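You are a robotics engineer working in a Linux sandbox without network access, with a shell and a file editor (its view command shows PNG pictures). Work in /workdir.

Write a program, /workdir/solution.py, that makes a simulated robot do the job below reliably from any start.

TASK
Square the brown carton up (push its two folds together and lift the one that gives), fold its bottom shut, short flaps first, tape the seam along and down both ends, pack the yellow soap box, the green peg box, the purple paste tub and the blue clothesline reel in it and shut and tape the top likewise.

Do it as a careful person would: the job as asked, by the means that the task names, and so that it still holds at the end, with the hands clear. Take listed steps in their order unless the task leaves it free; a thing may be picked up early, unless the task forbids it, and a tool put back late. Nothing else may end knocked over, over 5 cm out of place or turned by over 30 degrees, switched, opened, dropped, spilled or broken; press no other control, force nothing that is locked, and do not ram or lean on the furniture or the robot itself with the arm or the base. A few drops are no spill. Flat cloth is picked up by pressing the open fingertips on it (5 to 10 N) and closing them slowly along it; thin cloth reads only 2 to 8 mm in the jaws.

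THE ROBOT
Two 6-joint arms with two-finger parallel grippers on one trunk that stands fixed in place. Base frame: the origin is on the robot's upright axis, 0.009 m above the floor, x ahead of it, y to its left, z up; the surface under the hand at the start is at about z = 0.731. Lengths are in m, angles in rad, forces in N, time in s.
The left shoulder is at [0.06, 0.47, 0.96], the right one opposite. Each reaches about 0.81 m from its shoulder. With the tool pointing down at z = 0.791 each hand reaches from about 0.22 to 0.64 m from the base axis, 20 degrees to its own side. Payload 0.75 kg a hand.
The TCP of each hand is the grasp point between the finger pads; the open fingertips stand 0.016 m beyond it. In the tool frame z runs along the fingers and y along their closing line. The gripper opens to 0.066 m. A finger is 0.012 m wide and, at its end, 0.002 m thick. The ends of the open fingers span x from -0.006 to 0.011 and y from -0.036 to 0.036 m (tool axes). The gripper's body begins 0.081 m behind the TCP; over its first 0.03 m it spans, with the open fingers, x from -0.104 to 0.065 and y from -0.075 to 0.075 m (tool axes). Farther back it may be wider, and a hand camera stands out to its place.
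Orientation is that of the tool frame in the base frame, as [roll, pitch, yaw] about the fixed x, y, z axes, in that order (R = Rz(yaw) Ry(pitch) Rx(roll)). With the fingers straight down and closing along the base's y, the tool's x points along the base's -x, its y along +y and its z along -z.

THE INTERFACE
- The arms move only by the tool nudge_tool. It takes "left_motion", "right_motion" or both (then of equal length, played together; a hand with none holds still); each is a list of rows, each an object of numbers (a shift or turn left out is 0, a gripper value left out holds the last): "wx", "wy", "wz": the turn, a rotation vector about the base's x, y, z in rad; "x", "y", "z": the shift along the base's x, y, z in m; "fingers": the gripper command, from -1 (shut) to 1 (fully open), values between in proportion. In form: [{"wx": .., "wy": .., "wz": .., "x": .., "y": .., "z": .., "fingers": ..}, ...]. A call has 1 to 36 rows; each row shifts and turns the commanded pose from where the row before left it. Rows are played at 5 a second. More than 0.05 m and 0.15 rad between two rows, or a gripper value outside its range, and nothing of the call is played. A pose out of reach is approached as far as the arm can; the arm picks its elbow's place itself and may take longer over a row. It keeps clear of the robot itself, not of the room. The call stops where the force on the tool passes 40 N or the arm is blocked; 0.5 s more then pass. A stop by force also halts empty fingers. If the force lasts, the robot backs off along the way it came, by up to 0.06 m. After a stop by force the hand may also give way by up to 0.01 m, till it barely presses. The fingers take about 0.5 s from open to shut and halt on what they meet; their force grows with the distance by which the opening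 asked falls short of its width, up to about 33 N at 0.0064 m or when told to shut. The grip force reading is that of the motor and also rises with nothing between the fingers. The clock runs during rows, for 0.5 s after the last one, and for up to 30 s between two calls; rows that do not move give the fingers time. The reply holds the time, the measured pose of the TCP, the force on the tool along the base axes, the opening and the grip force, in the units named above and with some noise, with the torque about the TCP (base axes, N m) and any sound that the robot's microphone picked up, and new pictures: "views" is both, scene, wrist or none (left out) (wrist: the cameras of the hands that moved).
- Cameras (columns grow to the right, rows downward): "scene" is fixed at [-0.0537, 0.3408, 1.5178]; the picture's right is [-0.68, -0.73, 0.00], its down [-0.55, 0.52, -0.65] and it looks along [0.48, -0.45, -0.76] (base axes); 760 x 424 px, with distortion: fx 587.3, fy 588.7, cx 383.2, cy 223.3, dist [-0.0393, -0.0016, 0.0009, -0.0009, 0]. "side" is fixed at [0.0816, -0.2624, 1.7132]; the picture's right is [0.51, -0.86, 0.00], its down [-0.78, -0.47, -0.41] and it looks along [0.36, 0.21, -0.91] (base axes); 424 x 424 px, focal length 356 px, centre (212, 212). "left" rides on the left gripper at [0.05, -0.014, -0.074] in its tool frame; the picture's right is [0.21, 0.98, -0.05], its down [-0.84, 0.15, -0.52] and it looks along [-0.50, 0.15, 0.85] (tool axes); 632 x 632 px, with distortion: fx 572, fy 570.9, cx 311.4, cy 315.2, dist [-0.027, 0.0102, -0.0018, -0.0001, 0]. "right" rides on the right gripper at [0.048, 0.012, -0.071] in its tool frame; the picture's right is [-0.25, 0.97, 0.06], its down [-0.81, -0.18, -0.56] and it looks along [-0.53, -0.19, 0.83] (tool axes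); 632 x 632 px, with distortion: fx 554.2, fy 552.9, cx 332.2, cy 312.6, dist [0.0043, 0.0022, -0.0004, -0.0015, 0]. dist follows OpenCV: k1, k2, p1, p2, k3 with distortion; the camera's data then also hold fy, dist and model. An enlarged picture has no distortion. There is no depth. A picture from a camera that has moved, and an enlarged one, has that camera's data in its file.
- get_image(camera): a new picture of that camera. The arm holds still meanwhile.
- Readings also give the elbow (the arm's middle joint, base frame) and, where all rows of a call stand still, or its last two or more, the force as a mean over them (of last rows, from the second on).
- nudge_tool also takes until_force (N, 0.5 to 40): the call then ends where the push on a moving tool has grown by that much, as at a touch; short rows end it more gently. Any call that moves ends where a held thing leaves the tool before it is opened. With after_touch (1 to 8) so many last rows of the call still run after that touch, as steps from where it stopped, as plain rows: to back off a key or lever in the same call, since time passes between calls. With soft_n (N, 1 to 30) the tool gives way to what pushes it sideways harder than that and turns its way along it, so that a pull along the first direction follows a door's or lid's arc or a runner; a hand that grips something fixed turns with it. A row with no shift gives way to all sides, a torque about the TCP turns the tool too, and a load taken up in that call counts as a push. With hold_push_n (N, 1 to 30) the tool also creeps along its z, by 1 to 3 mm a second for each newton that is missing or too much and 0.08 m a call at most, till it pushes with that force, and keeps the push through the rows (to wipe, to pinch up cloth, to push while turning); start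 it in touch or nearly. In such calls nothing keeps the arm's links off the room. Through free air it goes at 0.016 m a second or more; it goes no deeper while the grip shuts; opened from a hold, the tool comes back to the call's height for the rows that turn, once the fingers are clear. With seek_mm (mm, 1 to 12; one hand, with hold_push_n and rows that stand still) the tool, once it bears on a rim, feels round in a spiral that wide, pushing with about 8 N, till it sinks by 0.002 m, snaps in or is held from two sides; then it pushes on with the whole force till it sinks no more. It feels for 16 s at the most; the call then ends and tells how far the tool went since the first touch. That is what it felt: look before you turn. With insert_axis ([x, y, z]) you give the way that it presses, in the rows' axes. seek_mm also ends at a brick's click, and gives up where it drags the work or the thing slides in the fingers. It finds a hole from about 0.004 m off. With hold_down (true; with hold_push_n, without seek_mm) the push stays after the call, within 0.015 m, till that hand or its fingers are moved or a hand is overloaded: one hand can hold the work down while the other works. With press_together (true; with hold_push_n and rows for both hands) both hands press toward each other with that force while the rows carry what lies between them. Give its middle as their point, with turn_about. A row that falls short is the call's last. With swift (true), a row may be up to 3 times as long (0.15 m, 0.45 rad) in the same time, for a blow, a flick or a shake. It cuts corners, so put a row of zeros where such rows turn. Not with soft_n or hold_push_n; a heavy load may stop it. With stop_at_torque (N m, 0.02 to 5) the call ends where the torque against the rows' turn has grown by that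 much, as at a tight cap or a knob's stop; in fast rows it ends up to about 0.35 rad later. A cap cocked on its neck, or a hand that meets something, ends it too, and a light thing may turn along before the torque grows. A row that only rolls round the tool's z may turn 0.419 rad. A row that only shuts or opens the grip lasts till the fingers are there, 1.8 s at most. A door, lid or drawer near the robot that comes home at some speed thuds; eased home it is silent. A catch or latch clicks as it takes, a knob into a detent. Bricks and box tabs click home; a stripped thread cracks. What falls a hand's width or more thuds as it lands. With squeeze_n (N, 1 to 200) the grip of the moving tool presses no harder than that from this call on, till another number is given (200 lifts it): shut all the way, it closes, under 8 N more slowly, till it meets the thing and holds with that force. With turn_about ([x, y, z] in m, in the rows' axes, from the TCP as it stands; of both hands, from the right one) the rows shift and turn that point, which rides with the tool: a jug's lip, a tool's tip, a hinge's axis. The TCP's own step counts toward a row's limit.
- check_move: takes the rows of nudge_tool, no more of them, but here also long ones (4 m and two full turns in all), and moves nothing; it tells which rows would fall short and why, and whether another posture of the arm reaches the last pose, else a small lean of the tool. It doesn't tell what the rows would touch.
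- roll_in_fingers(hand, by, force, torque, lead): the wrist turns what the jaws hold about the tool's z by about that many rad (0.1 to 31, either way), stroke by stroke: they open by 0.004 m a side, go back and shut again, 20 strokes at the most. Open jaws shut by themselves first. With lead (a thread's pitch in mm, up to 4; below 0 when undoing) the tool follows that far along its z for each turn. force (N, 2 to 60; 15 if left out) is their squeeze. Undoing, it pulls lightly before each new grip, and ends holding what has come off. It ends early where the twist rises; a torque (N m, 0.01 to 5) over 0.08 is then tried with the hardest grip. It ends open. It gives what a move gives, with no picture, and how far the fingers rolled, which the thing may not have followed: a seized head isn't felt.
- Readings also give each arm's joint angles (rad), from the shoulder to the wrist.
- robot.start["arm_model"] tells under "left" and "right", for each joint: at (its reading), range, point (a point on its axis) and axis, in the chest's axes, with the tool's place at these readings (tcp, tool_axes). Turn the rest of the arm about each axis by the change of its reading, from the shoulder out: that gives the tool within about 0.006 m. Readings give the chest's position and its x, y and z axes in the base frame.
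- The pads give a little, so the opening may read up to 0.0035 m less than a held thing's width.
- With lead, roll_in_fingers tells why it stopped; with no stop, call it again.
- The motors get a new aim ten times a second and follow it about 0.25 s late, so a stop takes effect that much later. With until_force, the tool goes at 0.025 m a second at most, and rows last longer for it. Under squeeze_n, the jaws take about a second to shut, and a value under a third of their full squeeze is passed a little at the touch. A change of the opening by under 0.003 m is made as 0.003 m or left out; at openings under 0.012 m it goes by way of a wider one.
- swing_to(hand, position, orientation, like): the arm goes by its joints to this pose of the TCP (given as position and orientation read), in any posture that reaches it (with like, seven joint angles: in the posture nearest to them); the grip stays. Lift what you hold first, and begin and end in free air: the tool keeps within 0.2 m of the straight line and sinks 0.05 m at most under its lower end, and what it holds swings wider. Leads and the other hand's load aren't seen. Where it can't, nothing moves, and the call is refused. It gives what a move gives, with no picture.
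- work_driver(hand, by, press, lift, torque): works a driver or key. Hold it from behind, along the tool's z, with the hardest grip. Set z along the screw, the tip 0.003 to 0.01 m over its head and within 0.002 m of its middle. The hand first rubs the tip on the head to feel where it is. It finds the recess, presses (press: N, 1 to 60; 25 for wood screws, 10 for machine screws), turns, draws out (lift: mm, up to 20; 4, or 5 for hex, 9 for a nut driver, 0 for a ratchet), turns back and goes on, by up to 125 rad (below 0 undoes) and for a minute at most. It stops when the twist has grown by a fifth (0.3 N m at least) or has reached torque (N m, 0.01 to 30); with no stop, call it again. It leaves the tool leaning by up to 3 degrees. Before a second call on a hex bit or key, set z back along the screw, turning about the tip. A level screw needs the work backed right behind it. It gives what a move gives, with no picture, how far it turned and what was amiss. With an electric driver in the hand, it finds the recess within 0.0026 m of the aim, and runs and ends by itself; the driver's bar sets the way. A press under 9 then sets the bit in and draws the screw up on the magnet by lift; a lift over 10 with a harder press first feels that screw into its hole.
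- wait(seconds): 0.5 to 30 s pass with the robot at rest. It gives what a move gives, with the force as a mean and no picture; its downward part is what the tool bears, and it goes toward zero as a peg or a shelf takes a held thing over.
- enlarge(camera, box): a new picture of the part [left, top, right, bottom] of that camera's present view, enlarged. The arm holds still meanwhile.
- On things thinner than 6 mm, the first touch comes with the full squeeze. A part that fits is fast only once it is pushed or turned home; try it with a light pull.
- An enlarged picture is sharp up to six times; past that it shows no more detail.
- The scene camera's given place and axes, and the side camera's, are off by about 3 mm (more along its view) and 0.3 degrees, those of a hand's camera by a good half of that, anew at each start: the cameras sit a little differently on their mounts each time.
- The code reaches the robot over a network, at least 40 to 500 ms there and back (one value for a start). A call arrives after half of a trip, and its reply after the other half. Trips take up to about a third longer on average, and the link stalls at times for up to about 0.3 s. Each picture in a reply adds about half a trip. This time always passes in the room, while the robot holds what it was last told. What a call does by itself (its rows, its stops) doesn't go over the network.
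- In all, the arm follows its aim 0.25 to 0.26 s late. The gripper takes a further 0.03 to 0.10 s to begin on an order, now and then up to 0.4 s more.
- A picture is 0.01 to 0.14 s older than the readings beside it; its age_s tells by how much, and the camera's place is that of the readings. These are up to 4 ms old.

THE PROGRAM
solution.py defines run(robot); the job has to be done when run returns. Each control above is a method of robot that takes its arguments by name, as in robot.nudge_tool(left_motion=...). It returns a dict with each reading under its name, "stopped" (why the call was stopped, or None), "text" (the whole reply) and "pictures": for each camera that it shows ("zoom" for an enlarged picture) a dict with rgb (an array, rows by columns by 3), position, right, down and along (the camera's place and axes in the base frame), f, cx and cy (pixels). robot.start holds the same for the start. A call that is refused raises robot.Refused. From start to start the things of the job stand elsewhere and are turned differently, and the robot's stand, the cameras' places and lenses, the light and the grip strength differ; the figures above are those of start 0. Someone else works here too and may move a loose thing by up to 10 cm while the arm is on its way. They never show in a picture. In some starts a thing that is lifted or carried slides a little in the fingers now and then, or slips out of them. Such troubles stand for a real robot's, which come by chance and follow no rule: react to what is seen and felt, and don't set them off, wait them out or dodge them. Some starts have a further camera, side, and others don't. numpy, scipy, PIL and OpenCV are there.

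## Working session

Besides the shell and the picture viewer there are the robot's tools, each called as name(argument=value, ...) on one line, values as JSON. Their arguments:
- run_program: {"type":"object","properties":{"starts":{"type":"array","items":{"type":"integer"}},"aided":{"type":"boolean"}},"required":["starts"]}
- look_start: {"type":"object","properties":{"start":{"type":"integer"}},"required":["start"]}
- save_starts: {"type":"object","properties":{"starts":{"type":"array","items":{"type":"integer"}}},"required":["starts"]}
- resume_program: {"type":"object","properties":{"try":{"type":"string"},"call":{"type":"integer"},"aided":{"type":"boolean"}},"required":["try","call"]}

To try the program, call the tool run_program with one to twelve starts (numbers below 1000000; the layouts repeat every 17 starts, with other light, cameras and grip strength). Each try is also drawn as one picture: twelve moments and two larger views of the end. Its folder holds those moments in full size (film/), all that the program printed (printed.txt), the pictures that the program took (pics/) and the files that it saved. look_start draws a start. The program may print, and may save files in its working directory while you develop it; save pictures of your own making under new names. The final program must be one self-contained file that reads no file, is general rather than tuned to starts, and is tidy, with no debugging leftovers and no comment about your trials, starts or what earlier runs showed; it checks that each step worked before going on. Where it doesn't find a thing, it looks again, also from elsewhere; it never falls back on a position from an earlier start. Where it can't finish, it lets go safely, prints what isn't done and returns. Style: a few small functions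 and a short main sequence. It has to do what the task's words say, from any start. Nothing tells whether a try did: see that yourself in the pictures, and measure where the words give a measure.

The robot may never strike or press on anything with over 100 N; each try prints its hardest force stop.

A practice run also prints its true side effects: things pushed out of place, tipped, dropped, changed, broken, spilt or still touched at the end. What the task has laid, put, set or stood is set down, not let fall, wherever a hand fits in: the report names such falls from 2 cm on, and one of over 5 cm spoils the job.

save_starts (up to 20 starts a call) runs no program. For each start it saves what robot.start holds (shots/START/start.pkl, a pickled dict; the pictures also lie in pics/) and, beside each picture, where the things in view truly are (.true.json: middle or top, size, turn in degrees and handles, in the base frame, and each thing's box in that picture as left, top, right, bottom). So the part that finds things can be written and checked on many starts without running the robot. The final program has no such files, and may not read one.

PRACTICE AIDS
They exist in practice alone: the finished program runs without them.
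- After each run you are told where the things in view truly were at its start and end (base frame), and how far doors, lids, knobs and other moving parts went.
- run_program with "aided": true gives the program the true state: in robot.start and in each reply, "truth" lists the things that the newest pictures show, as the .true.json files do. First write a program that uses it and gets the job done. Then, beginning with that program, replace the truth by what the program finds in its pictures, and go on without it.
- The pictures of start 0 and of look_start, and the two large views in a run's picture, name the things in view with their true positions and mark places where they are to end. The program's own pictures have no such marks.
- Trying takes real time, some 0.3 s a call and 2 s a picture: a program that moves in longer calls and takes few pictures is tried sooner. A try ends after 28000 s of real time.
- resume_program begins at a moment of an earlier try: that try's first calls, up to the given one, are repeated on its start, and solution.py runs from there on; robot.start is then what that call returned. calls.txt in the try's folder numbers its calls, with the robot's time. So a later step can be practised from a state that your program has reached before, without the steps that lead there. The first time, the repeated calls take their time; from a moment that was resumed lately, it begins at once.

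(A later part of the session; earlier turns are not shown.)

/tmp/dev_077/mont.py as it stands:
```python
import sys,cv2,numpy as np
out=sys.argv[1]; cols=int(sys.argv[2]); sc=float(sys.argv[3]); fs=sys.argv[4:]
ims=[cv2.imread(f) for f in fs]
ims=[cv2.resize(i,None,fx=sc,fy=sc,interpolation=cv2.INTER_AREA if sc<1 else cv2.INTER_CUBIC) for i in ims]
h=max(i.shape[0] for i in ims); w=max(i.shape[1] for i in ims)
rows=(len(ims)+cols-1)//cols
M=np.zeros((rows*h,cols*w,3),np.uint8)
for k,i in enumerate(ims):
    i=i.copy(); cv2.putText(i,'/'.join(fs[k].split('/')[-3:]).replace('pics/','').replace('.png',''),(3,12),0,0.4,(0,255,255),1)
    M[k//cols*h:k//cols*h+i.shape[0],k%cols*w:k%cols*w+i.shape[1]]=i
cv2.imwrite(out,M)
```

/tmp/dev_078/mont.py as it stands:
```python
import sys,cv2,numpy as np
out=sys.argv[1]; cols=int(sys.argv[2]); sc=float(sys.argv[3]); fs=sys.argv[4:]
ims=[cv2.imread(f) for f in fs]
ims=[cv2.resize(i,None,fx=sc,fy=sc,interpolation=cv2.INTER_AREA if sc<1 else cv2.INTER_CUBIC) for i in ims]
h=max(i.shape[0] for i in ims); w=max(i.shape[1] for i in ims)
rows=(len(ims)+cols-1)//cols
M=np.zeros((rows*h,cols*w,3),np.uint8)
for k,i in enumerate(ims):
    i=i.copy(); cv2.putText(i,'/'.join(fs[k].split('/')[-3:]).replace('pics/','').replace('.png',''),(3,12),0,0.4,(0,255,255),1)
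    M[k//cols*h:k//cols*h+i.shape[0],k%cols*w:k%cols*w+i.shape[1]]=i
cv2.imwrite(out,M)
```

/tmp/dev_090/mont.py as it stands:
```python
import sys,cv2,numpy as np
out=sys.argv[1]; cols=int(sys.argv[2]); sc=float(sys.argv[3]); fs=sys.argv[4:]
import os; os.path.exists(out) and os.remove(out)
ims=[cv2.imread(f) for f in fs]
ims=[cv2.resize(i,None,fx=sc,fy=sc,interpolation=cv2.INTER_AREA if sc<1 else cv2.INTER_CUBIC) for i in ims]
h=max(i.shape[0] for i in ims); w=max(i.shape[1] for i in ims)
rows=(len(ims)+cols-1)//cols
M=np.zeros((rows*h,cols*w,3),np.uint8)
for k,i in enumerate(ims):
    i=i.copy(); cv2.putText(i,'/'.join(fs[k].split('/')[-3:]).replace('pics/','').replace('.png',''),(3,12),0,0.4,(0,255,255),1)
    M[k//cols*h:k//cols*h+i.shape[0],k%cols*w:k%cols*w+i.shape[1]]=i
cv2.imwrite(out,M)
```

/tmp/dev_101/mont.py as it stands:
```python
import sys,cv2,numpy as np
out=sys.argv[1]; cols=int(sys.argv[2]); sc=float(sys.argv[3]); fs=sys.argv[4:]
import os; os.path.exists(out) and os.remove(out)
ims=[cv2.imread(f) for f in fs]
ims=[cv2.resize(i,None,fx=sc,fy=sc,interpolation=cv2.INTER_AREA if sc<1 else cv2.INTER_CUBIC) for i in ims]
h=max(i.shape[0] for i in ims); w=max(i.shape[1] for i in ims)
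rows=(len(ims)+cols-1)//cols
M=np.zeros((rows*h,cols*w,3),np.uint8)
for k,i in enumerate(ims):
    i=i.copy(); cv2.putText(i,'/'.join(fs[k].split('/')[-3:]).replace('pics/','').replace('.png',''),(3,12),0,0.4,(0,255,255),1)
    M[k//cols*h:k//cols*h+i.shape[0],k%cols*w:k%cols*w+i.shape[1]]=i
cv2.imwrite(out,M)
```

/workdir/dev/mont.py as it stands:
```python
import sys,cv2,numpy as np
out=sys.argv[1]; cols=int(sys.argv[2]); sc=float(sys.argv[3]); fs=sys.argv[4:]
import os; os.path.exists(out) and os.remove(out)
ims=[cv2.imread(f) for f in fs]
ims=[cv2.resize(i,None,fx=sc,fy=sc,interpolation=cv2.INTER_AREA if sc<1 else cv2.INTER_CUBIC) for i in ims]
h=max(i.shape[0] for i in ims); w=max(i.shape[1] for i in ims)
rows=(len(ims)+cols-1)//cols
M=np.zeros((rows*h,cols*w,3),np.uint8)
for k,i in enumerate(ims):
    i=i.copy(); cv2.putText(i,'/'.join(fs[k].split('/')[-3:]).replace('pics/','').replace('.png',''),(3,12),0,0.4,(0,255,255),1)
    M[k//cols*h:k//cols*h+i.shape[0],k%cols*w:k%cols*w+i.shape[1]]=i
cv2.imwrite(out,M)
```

View /tmp/m1.png

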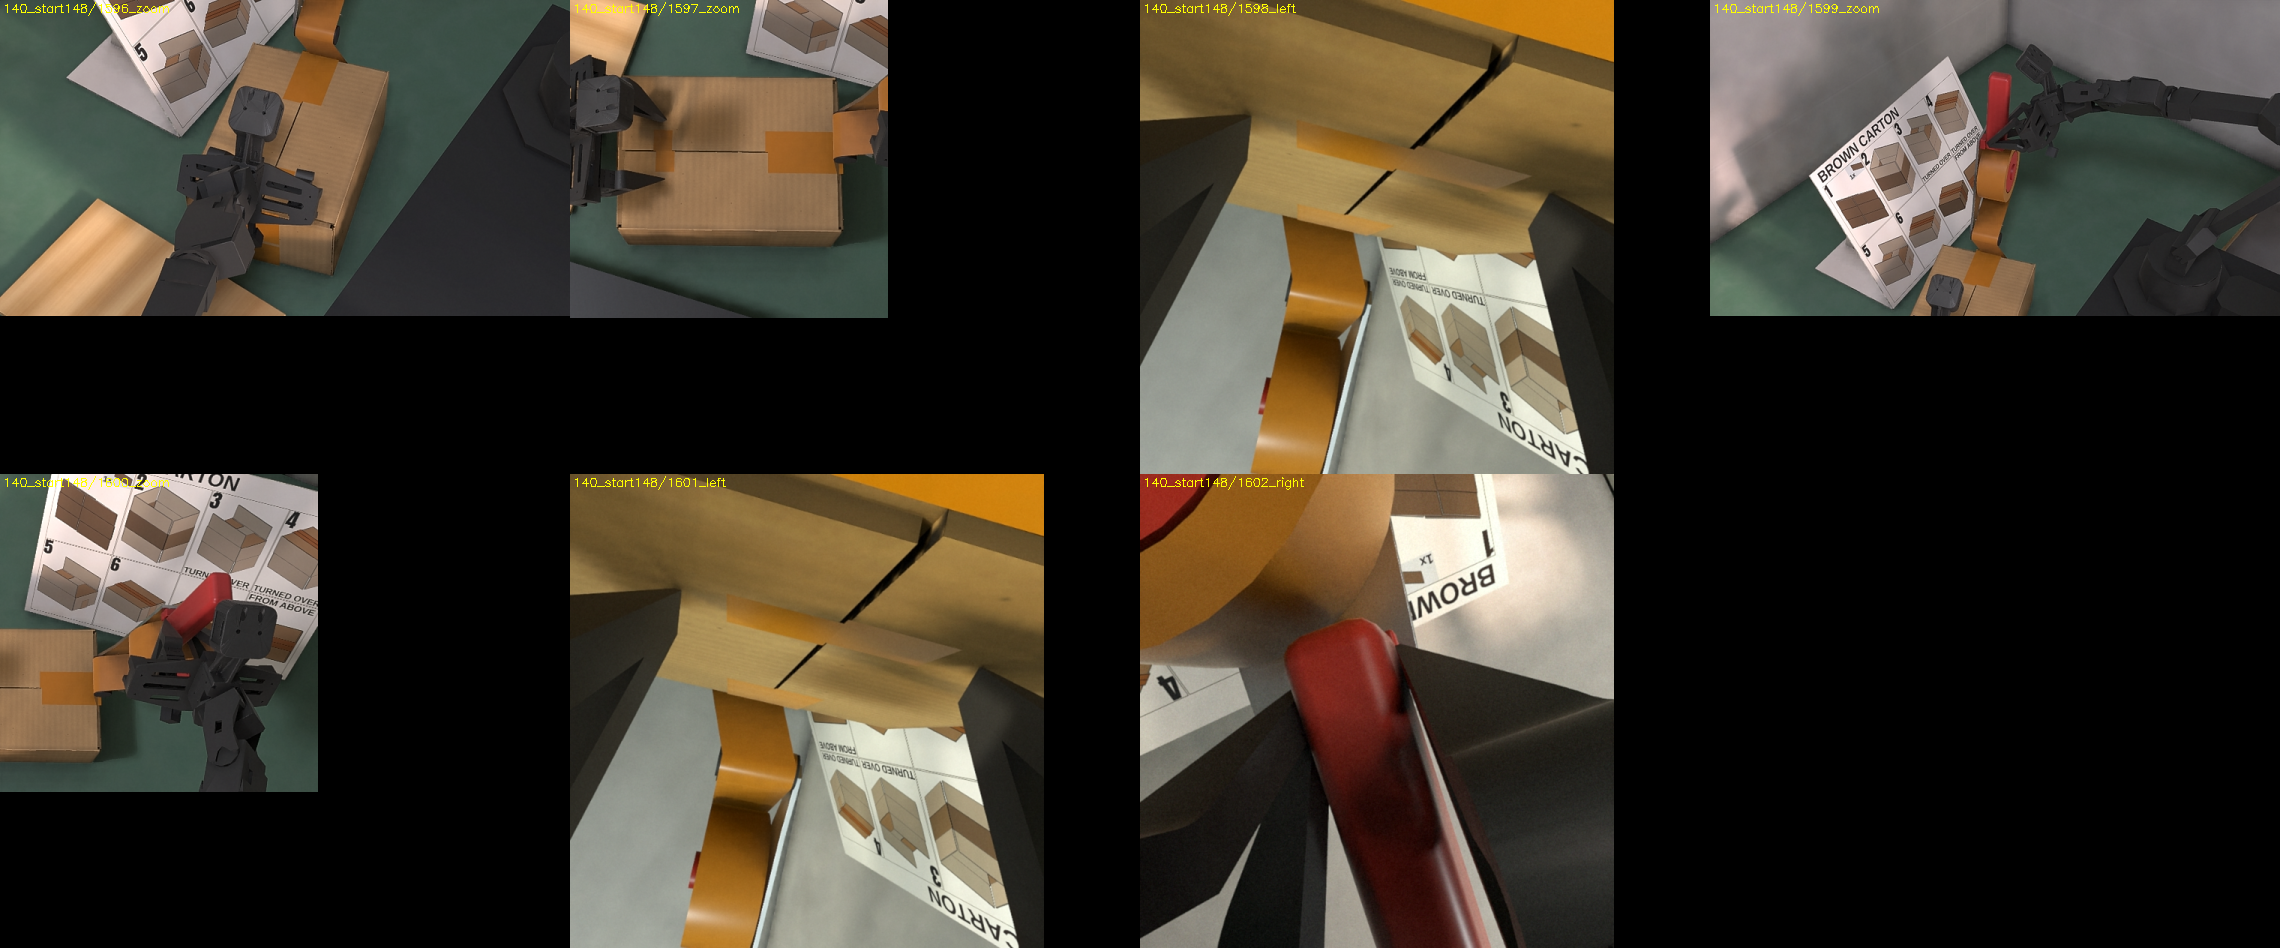

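```bash
cd /workdir; P=runs/140_start148/pics; python3 - <<'E'
import json,os,glob
import numpy as np
P='runs/140_start148/pics'
fs=sorted([f for f in os.listdir(P) if f.endswith('zoom.png')],key=lambda f:int(f.split('_')[0]))
from PIL import Image
sel=[f for f in fs if int(f.split('_')[0])>=880 and Image.open(P+'/'+f).size[0]==424]
print(len(sel))
sel=sel[::2][:48]
os.system('python3 dev/mont.py /tmp/m1.png 8 0.62 '+' '.join(P+'/'+f for f in sel))
E
cat /tmp/t70.txt | tail -24
```

```text
96
20 478 [ 0.41  -0.131  0.736] -2 None 3
21 523 [ 0.433 -0.097  0.741] 38 None 3
22 247 [ 0.44  -0.101  0.74 ] -2 None 3
23 -90 [0.41  0.001 0.742] -4 None 3
24 136 [ 0.435 -0.155  0.74 ] 5 None 3
25 116 [ 0.357 -0.049  0.739] 7 None 3
26 216 [ 0.38  -0.169  0.742] -16 None 3
27 591 [ 0.372 -0.138  0.742] 2 None 4
28 348 [ 0.416 -0.231  0.743] -13 None 3
29 228 [ 0.306 -0.3    0.741] 7 None 4
3 391 [ 0.409 -0.127  0.739] -3 None 3
30 356 [ 0.338 -0.086  0.739] 10 None 3
31 401 [ 0.423 -0.092  0.743] 14 None 3
32 104 [ 0.375 -0.16   0.741] -3 None 3
33 286 [ 0.342 -0.145  0.744] 13 None 3
4 524 [ 0.431 -0.097  0.741] 38 None 3
40 -4 [0.417 0.016 0.736] -3 None 3
41 273 [ 0.436 -0.156  0.74 ] 7 None 3
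5 385 [ 0.439 -0.086  0.742] -2 None 3
57 -61 [0.413 0.002 0.739] -4 None 3
6 -79 [0.413 0.008 0.737] -3 None 3
7 182 [ 0.442 -0.163  0.738] 4 None 3
8 152 [ 0.36  -0.072  0.744] 6 None 3
9 82 [ 0.396 -0.174  0.741] -10 None 3
```

View /tmp/m1.png

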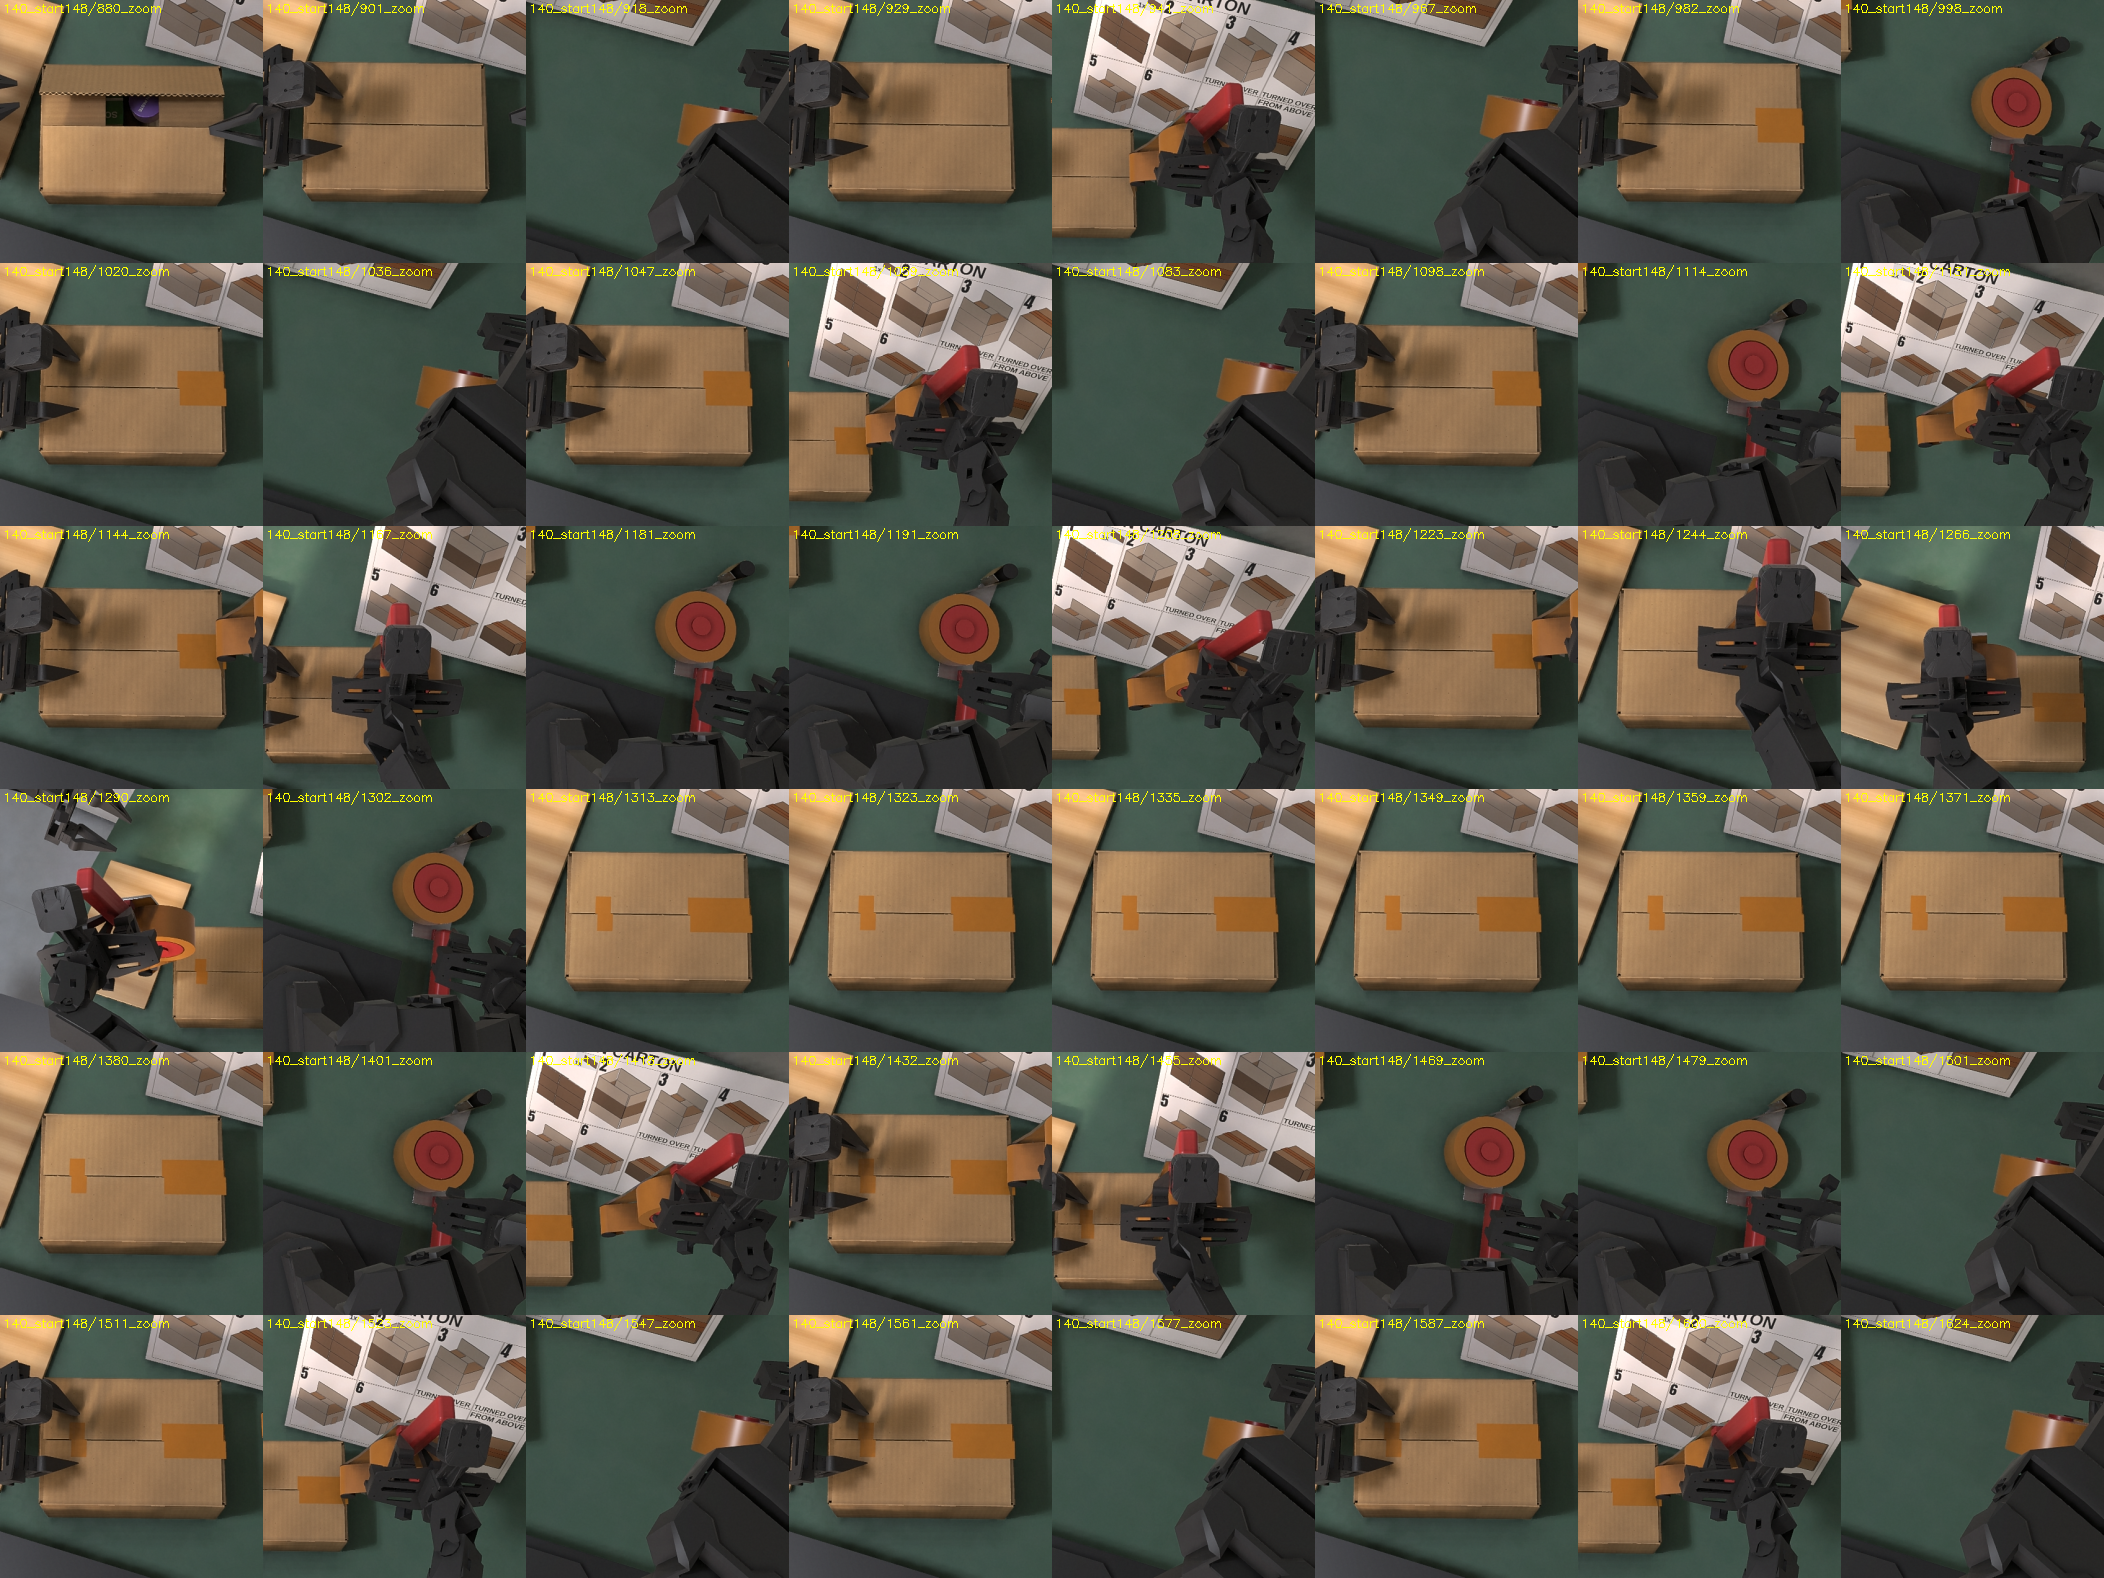

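```bash
cd /workdir; P=runs/140_start148/pics; python3 dev/mont.py /tmp/m1.png 4 0.75 $(ls $P | grep png | awk -F_ '($1>=1240 && $1<=1246) || ($1>=1166 && $1<=1169)|| ($1>=1454 && $1<=1457)' | sort -n | sed "s|^|$P/|")
```

```text
(no output)
```

View /tmp/m1.png

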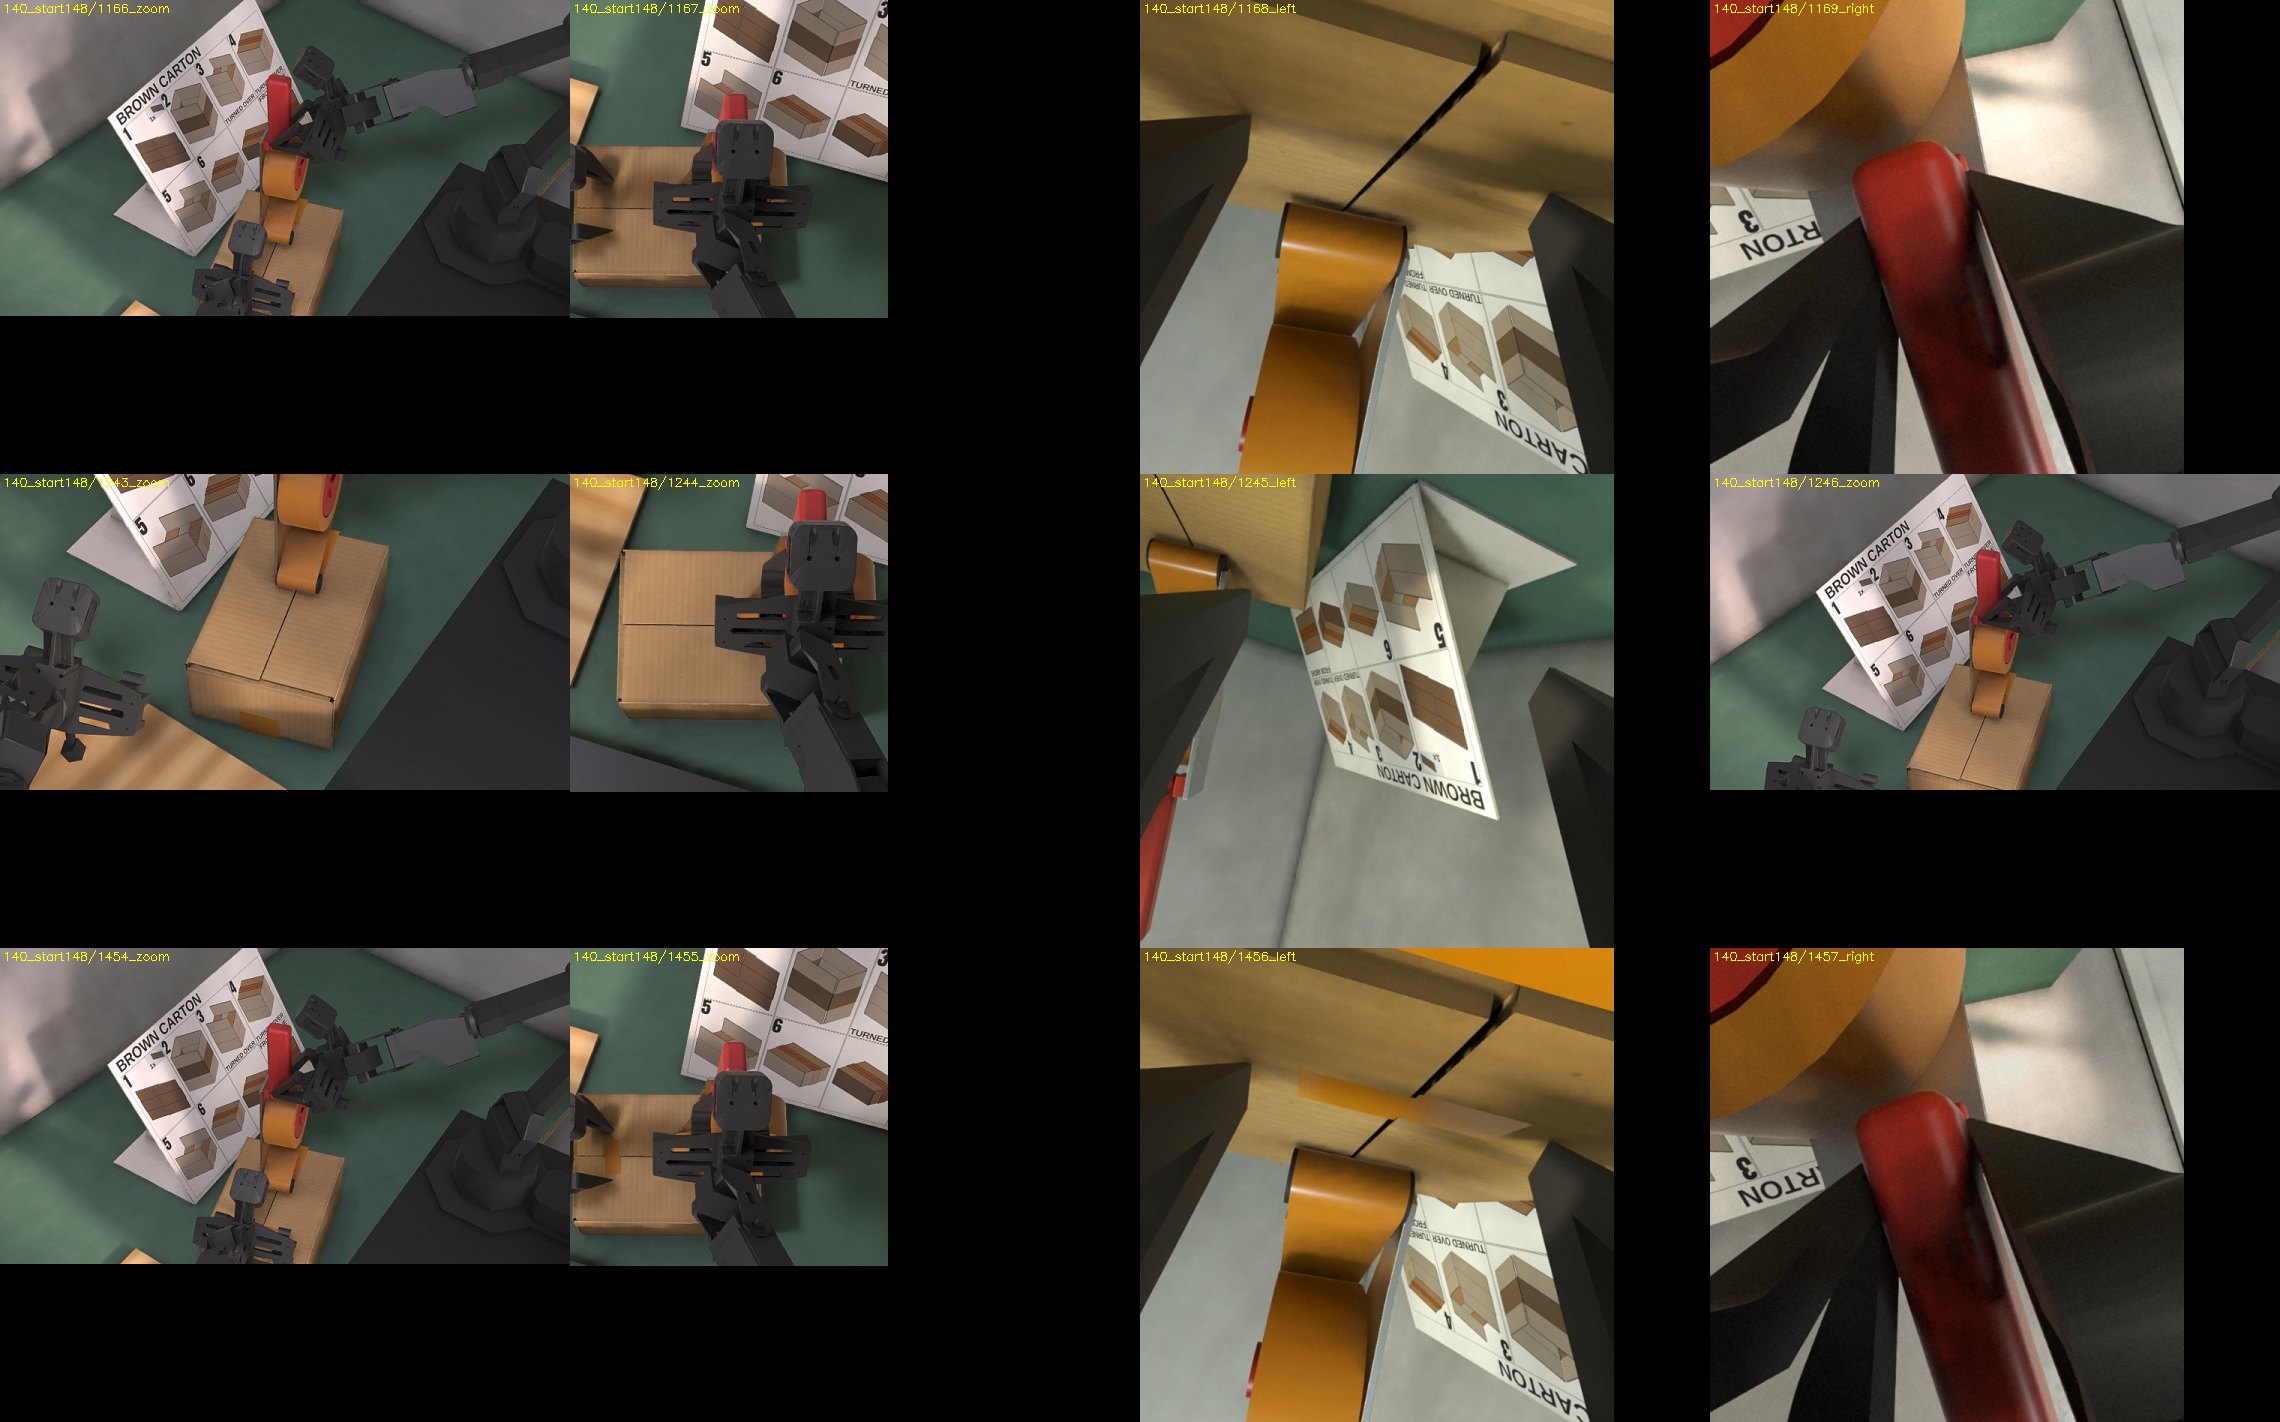

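```bash
cd /workdir; ls -la runs/140_start148 | head -20; cat runs/140_start148/pics/1169_right.json | head -50
```

```text
total 1400
drwxr-xr-x   4 agent agent    4096 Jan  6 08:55 .
drwxr-xr-x 272 agent agent   12288 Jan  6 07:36 ..
-rw-r--r--   1 agent agent   36223 Jan  1  1970 calls.txt
drwxr-xr-x   2 agent agent    4096 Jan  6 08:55 film
-rw-r--r--   1 agent agent 1197475 Jan  1  1970 film.png
drwxr-xr-x   2 agent agent   53248 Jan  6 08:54 pics
-rw-r--r--   1 agent agent      66 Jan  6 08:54 printed.txt
-rw-r--r--   1 agent agent  111669 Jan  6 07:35 solution.py
```

```bash
cd /workdir; grep -n "def follow" -A32 dev/core.py; grep -n "def lag" -A6 dev/core.py; grep -n "def give" -A10 dev/core.py; sed -n 244,250p dev/job2.py; sed -n 900,935p runs/140_start148/calls.txt | tr '\n' ';'
```

```text
372:    def follow(self, strokes, limit=8., speed=.06, bear=NONE, **options):
373-        """Moves pose by pose with the force `bear`, and across it with a limited push that makes up for the lag."""
374-        across = np.eye(3) - np.outer(bear, bear) / max(bear @ bear, 1e-9)
375-        for i in range(max(map(len, strokes.values()))):
376-            push = {}
377-            for hand in strokes:
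378-                arm = self.arms[hand]
379-                more = np.linalg.solve(arm.give() + .0012 * np.eye(3), across @ self.lag(hand))
380-                push[hand] = bear + shorten(across @ (arm.push + more), limit)
381-            if not self.move({hand: [s[min(i, len(s) - 1)]] for hand, s in strokes.items()}, speed, push=push, **options):
382-                return False
383-        return True
384-
385-    def settle(self, hand):
386-        """Creeps against the joints' friction till the fingertips truly are as high as they should be."""
387-        height = place(self.tool(hand), .016 * Z)[2]
388-        for _ in range(16):
389-            error = height - place(self.measured(hand), .016 * Z)[2]
390-            print(f'{error * 1e3:.1f}', end=' ')  # dev
391-            if abs(error) < .0005:
392-                return
393-            self.move({hand: [pose(np.copysign(max(.6 * abs(error), .0008), error) * Z) @ self.tool(hand)]})
394-
395-    def grip(self, openings, **options):
396-        rows = {hand + '_motion': [self.row(hand, self.arms[hand].q, w) for _ in range(3)] for hand, w in openings.items()}
397-        if self.call('nudge_tool', **rows, **options)['stopped']:
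398-            self.halted(())
399-
400-    def choose(self, hand, candidates, blocks, opening=None, other=None, enough=.025, from_here=False):
401-        """Of (cost, stroke) pairs, the stroke that the arm follows best; gives its cost, poses and joint path."""
402-        arm, best = self.arms[hand], (np.inf, None, None)
403-        for cost, stroke in sorted(candidates, key=lambda c: c[0]):
404-            if cost >= best[0]:
367:    def lag(self, hand):
368-        """From where the point of push is to where it should be."""
369-        at = self.arms[hand].push_at
370-        return place(self.tool(hand), at) - place(self.measured(hand), at)
371-
372-    def follow(self, strokes, limit=8., speed=.06, bear=NONE, **options):
373-        """Moves pose by pose with the force `bear`, and across it with a limited push that makes up for the lag."""
169:    def give(self):
170-        """The matrix of how far the point of push yields to a newton."""
171-        points = self.tool(self.q + 1e-5 * np.eye(7, 6))[:, :3] @ np.r_[self.push_at, 1]
172-        J = (points[:6] - points[6]).T / 1e-5
173-        return J * SOFTNESS @ J.T
174-
175-    def strain(self, q):
176-        """The torque with which the load's weight would swivel it between the pads."""
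177-        R = self.tool(q)[..., :3, :3]
178-        return 9.81 * self.mass * R[..., 2, :] @ np.cross(Y, self.mass_at - .01 * Z)
179-
def hold_gun(bench):
    """Sees how the gun lies in the fingers; it may have swivelled round their pads or slid along them."""
    guesses = [gun_grip() @ pose((.01 - slid) * Z, rot(Y, swivel)) @ pose(-.01 * Z)
               for swivel, slid in product((0, -15, 15, 32), (0, .015))]
    return bench.check_grip(bench.things['gun'], ROLLER, guesses)


900 1892.9 s nudge_tool;901 1894.0 s nudge_tool;902 1895.1 s nudge_tool;903 1896.9 s nudge_tool;904 1898.5 s nudge_tool;905 1898.8 s enlarge;906 1899.5 s enlarge;907 1900.1 s get_image;908 1900.7 s get_image;909 1918.5 s nudge_tool;910 1918.8 s enlarge;911 1919.4 s enlarge;912 1920.0 s get_image;913 1920.7 s get_image;914 1930.7 s nudge_tool;915 1938.4 s nudge_tool;916 1939.9 s nudge_tool;917 1941.4 s nudge_tool;918 1943.6 s nudge_tool;919 1944.0 s enlarge;920 1944.6 s enlarge;921 1945.2 s get_image;922 1945.9 s get_image;923 1948.6 s nudge_tool;924 1949.0 s enlarge;925 1949.6 s enlarge;926 1950.2 s get_image;927 1953.0 s nudge_tool;928 1954.7 s nudge_tool;929 1955.1 s enlarge;930 1955.7 s enlarge;931 1956.3 s get_image;932 1956.9 s get_image;933 1959.6 s nudge_tool;934 1961.3 s nudge_tool;935 1962.4 s nudge_tool;
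```

```bash
cd /workdir; grep -n "class Arm" -A62 dev/core.py | grep -v '^\d*-$' | cut -c1-170; grep -n "def attempt" -A40 dev/job3.py; grep -n "^SOFTNESS\|^LIMITS\|^RANGE\|^LOW\|^HIGH" dev/core.py
```

```text
111:class Arm:
112-    """Kinematics, droop and outline of one arm, and where it was last sent."""
113-
114-    def __init__(self, name):
115-        self.name = name
116-        self.side = 1 if name == 'left' else -1
117-        self.shoulder = vec(.06, .47 * self.side, .96)
118-        self.signs = vec(-self.side, 1, 1, -self.side, 1, -self.side)
119-        self.q = self.sent = self.sure = self.holds_seam = None
120-        self.offset, self.lead = np.zeros(6), np.zeros(6)
121-        self.opening, self.push, self.push_at = .066, NONE, .016 * Z
122-        self.load, self.mass, self.mass_at = np.zeros((0, 4)), 0., NONE
123-
124-    def links(self, q):
125-        """Tool pose, elbow and wrist at the joint angles q."""
126-        base = turn_about(Z, q[..., 0])
127-        elbow = self.shoulder + UPPER * (base @ turn_about(Y, q[..., 1] + CRANK))[..., 2]
128-        fore = base @ turn_about(Y, q[..., 1] + q[..., 2])
129-        wrist = elbow + FORE * fore[..., 2]
130-        R = fore @ turn_about(Z, q[..., 3]) @ turn_about(Y, q[..., 4]) @ turn_about(Z, q[..., 5])
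131-        return pose(wrist + HAND * R[..., 2], R), elbow, wrist
132-
133-    def tool(self, q=None):
134-        return self.links(self.q if q is None else q)[0]
135-
136-    def postures(self, T):
137-        """Both wrist postures for each tool pose; NaN where it is out of reach."""
138-        d = T[..., :3, 3] - HAND * T[..., :3, 2] - self.shoulder
139-        r = norm(d, axis=-1)
140-        near = np.clip(r, .1, UPPER + FORE - .004)
141-        waist, slope = np.arctan2(d[..., 1], d[..., 0]), np.arccos(d[..., 2] / r)
142-        upper = slope - np.arccos((UPPER ** 2 + near ** 2 - FORE ** 2) / (2 * UPPER * near)) - CRANK
143-        fore = slope + np.arccos((FORE ** 2 + near ** 2 - UPPER ** 2) / (2 * FORE * near))
144-        M = np.swapaxes(turn_about(Z, waist) @ turn_about(Y, fore), -1, -2) @ T[..., :3, :3]
145-        bend = np.where(r == near, np.arccos(np.clip(M[..., 2, 2], -1, 1)), np.nan)
146-        return np.stack([np.stack([waist, upper, fore - upper, np.arctan2(s * M[..., 1, 2], s * M[..., 0, 2]), s * bend,
147-                                   np.arctan2(s * M[..., 2, 1], -s * M[..., 2, 0])], -1) for s in (1, -1)], -2)
148-
149-    def trace(self, poses, q):
150-        """The joint path that follows the poses without a jump from q on, or None."""
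151-        options = self.postures(poses)
152-        if np.isnan(options).any():
153-            return None
154-        path = []
155-        for pair in options:
156-            steps = (pair - q + np.pi) % (2 * np.pi) - np.pi
157-            q = q + steps[np.argmin(np.abs(steps).sum(1))]
158-            path.append(q)
159-        path = np.array(path)
160-        return path if (path > LIMITS[0]).all() and (path < LIMITS[1]).all() else None
161-
162-    def droop(self, q):
163-        """How far the soft joints yield to the weight of the arm and its load, and to its push."""
164-        T, elbow, wrist = self.links(q + 1e-5 * np.eye(7, 6))
165-        own = .027 * elbow[:, 2] + .033 * wrist[:, 2] + .007 * T[:, 2, 2]
166-        work = 9.81 * self.mass * T[:, 2] @ np.r_[self.mass_at, 1] + T[:, :3] @ np.r_[self.push_at, 1] @ self.push
167-        return ((own[6] - own[:6]) + SOFTNESS * (work[6] - work[:6])) / 1e-5
168-
169-    def give(self):
170-        """The matrix of how far the point of push yields to a newton."""
171-        points = self.tool(self.q + 1e-5 * np.eye(7, 6))[:, :3] @ np.r_[self.push_at, 1]
172-        J = (points[:6] - points[6]).T / 1e-5
173-        return J * SOFTNESS @ J.T
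230:def attempt(bench, step, tries=8):
231-    """Does a step, and again if it did not work; gives what went wrong at the last try, or None."""
232-    bench.outcomes = []
233-    for _ in range(tries):
234-        try:
235-            if bench.outcomes:
236-                find_carton(bench)
237-            return step(bench)
238-        except (Failed, bench.robot.Refused) as error:
239-            trouble = error
240-            bench.failed(error)  # dev
241-            let_go(bench)
242-    return trouble
243-
244-
245-def run(robot):
246-    bench = Bench(robot)
247-    for i, (_, step) in enumerate(STEPS):
248-        trouble = attempt(bench, step)
249-        if trouble:
250-            bench.arms['left'].holds_seam = False
251-            let_go(bench)
252-            print(f'Stopped because {trouble}. Not done:', '; '.join(words for words, _ in STEPS[i:]))
253-            return
97:LIMITS = np.array([[-3., -1.78, .12, -3., -1.79, -3.], [3., 1.19, 3.05, 3., 2.15, 3.]])
99:SOFTNESS = vec(.0125, .006, .006, .0125, .0125, .035)grep: warning: stray \ before d
```

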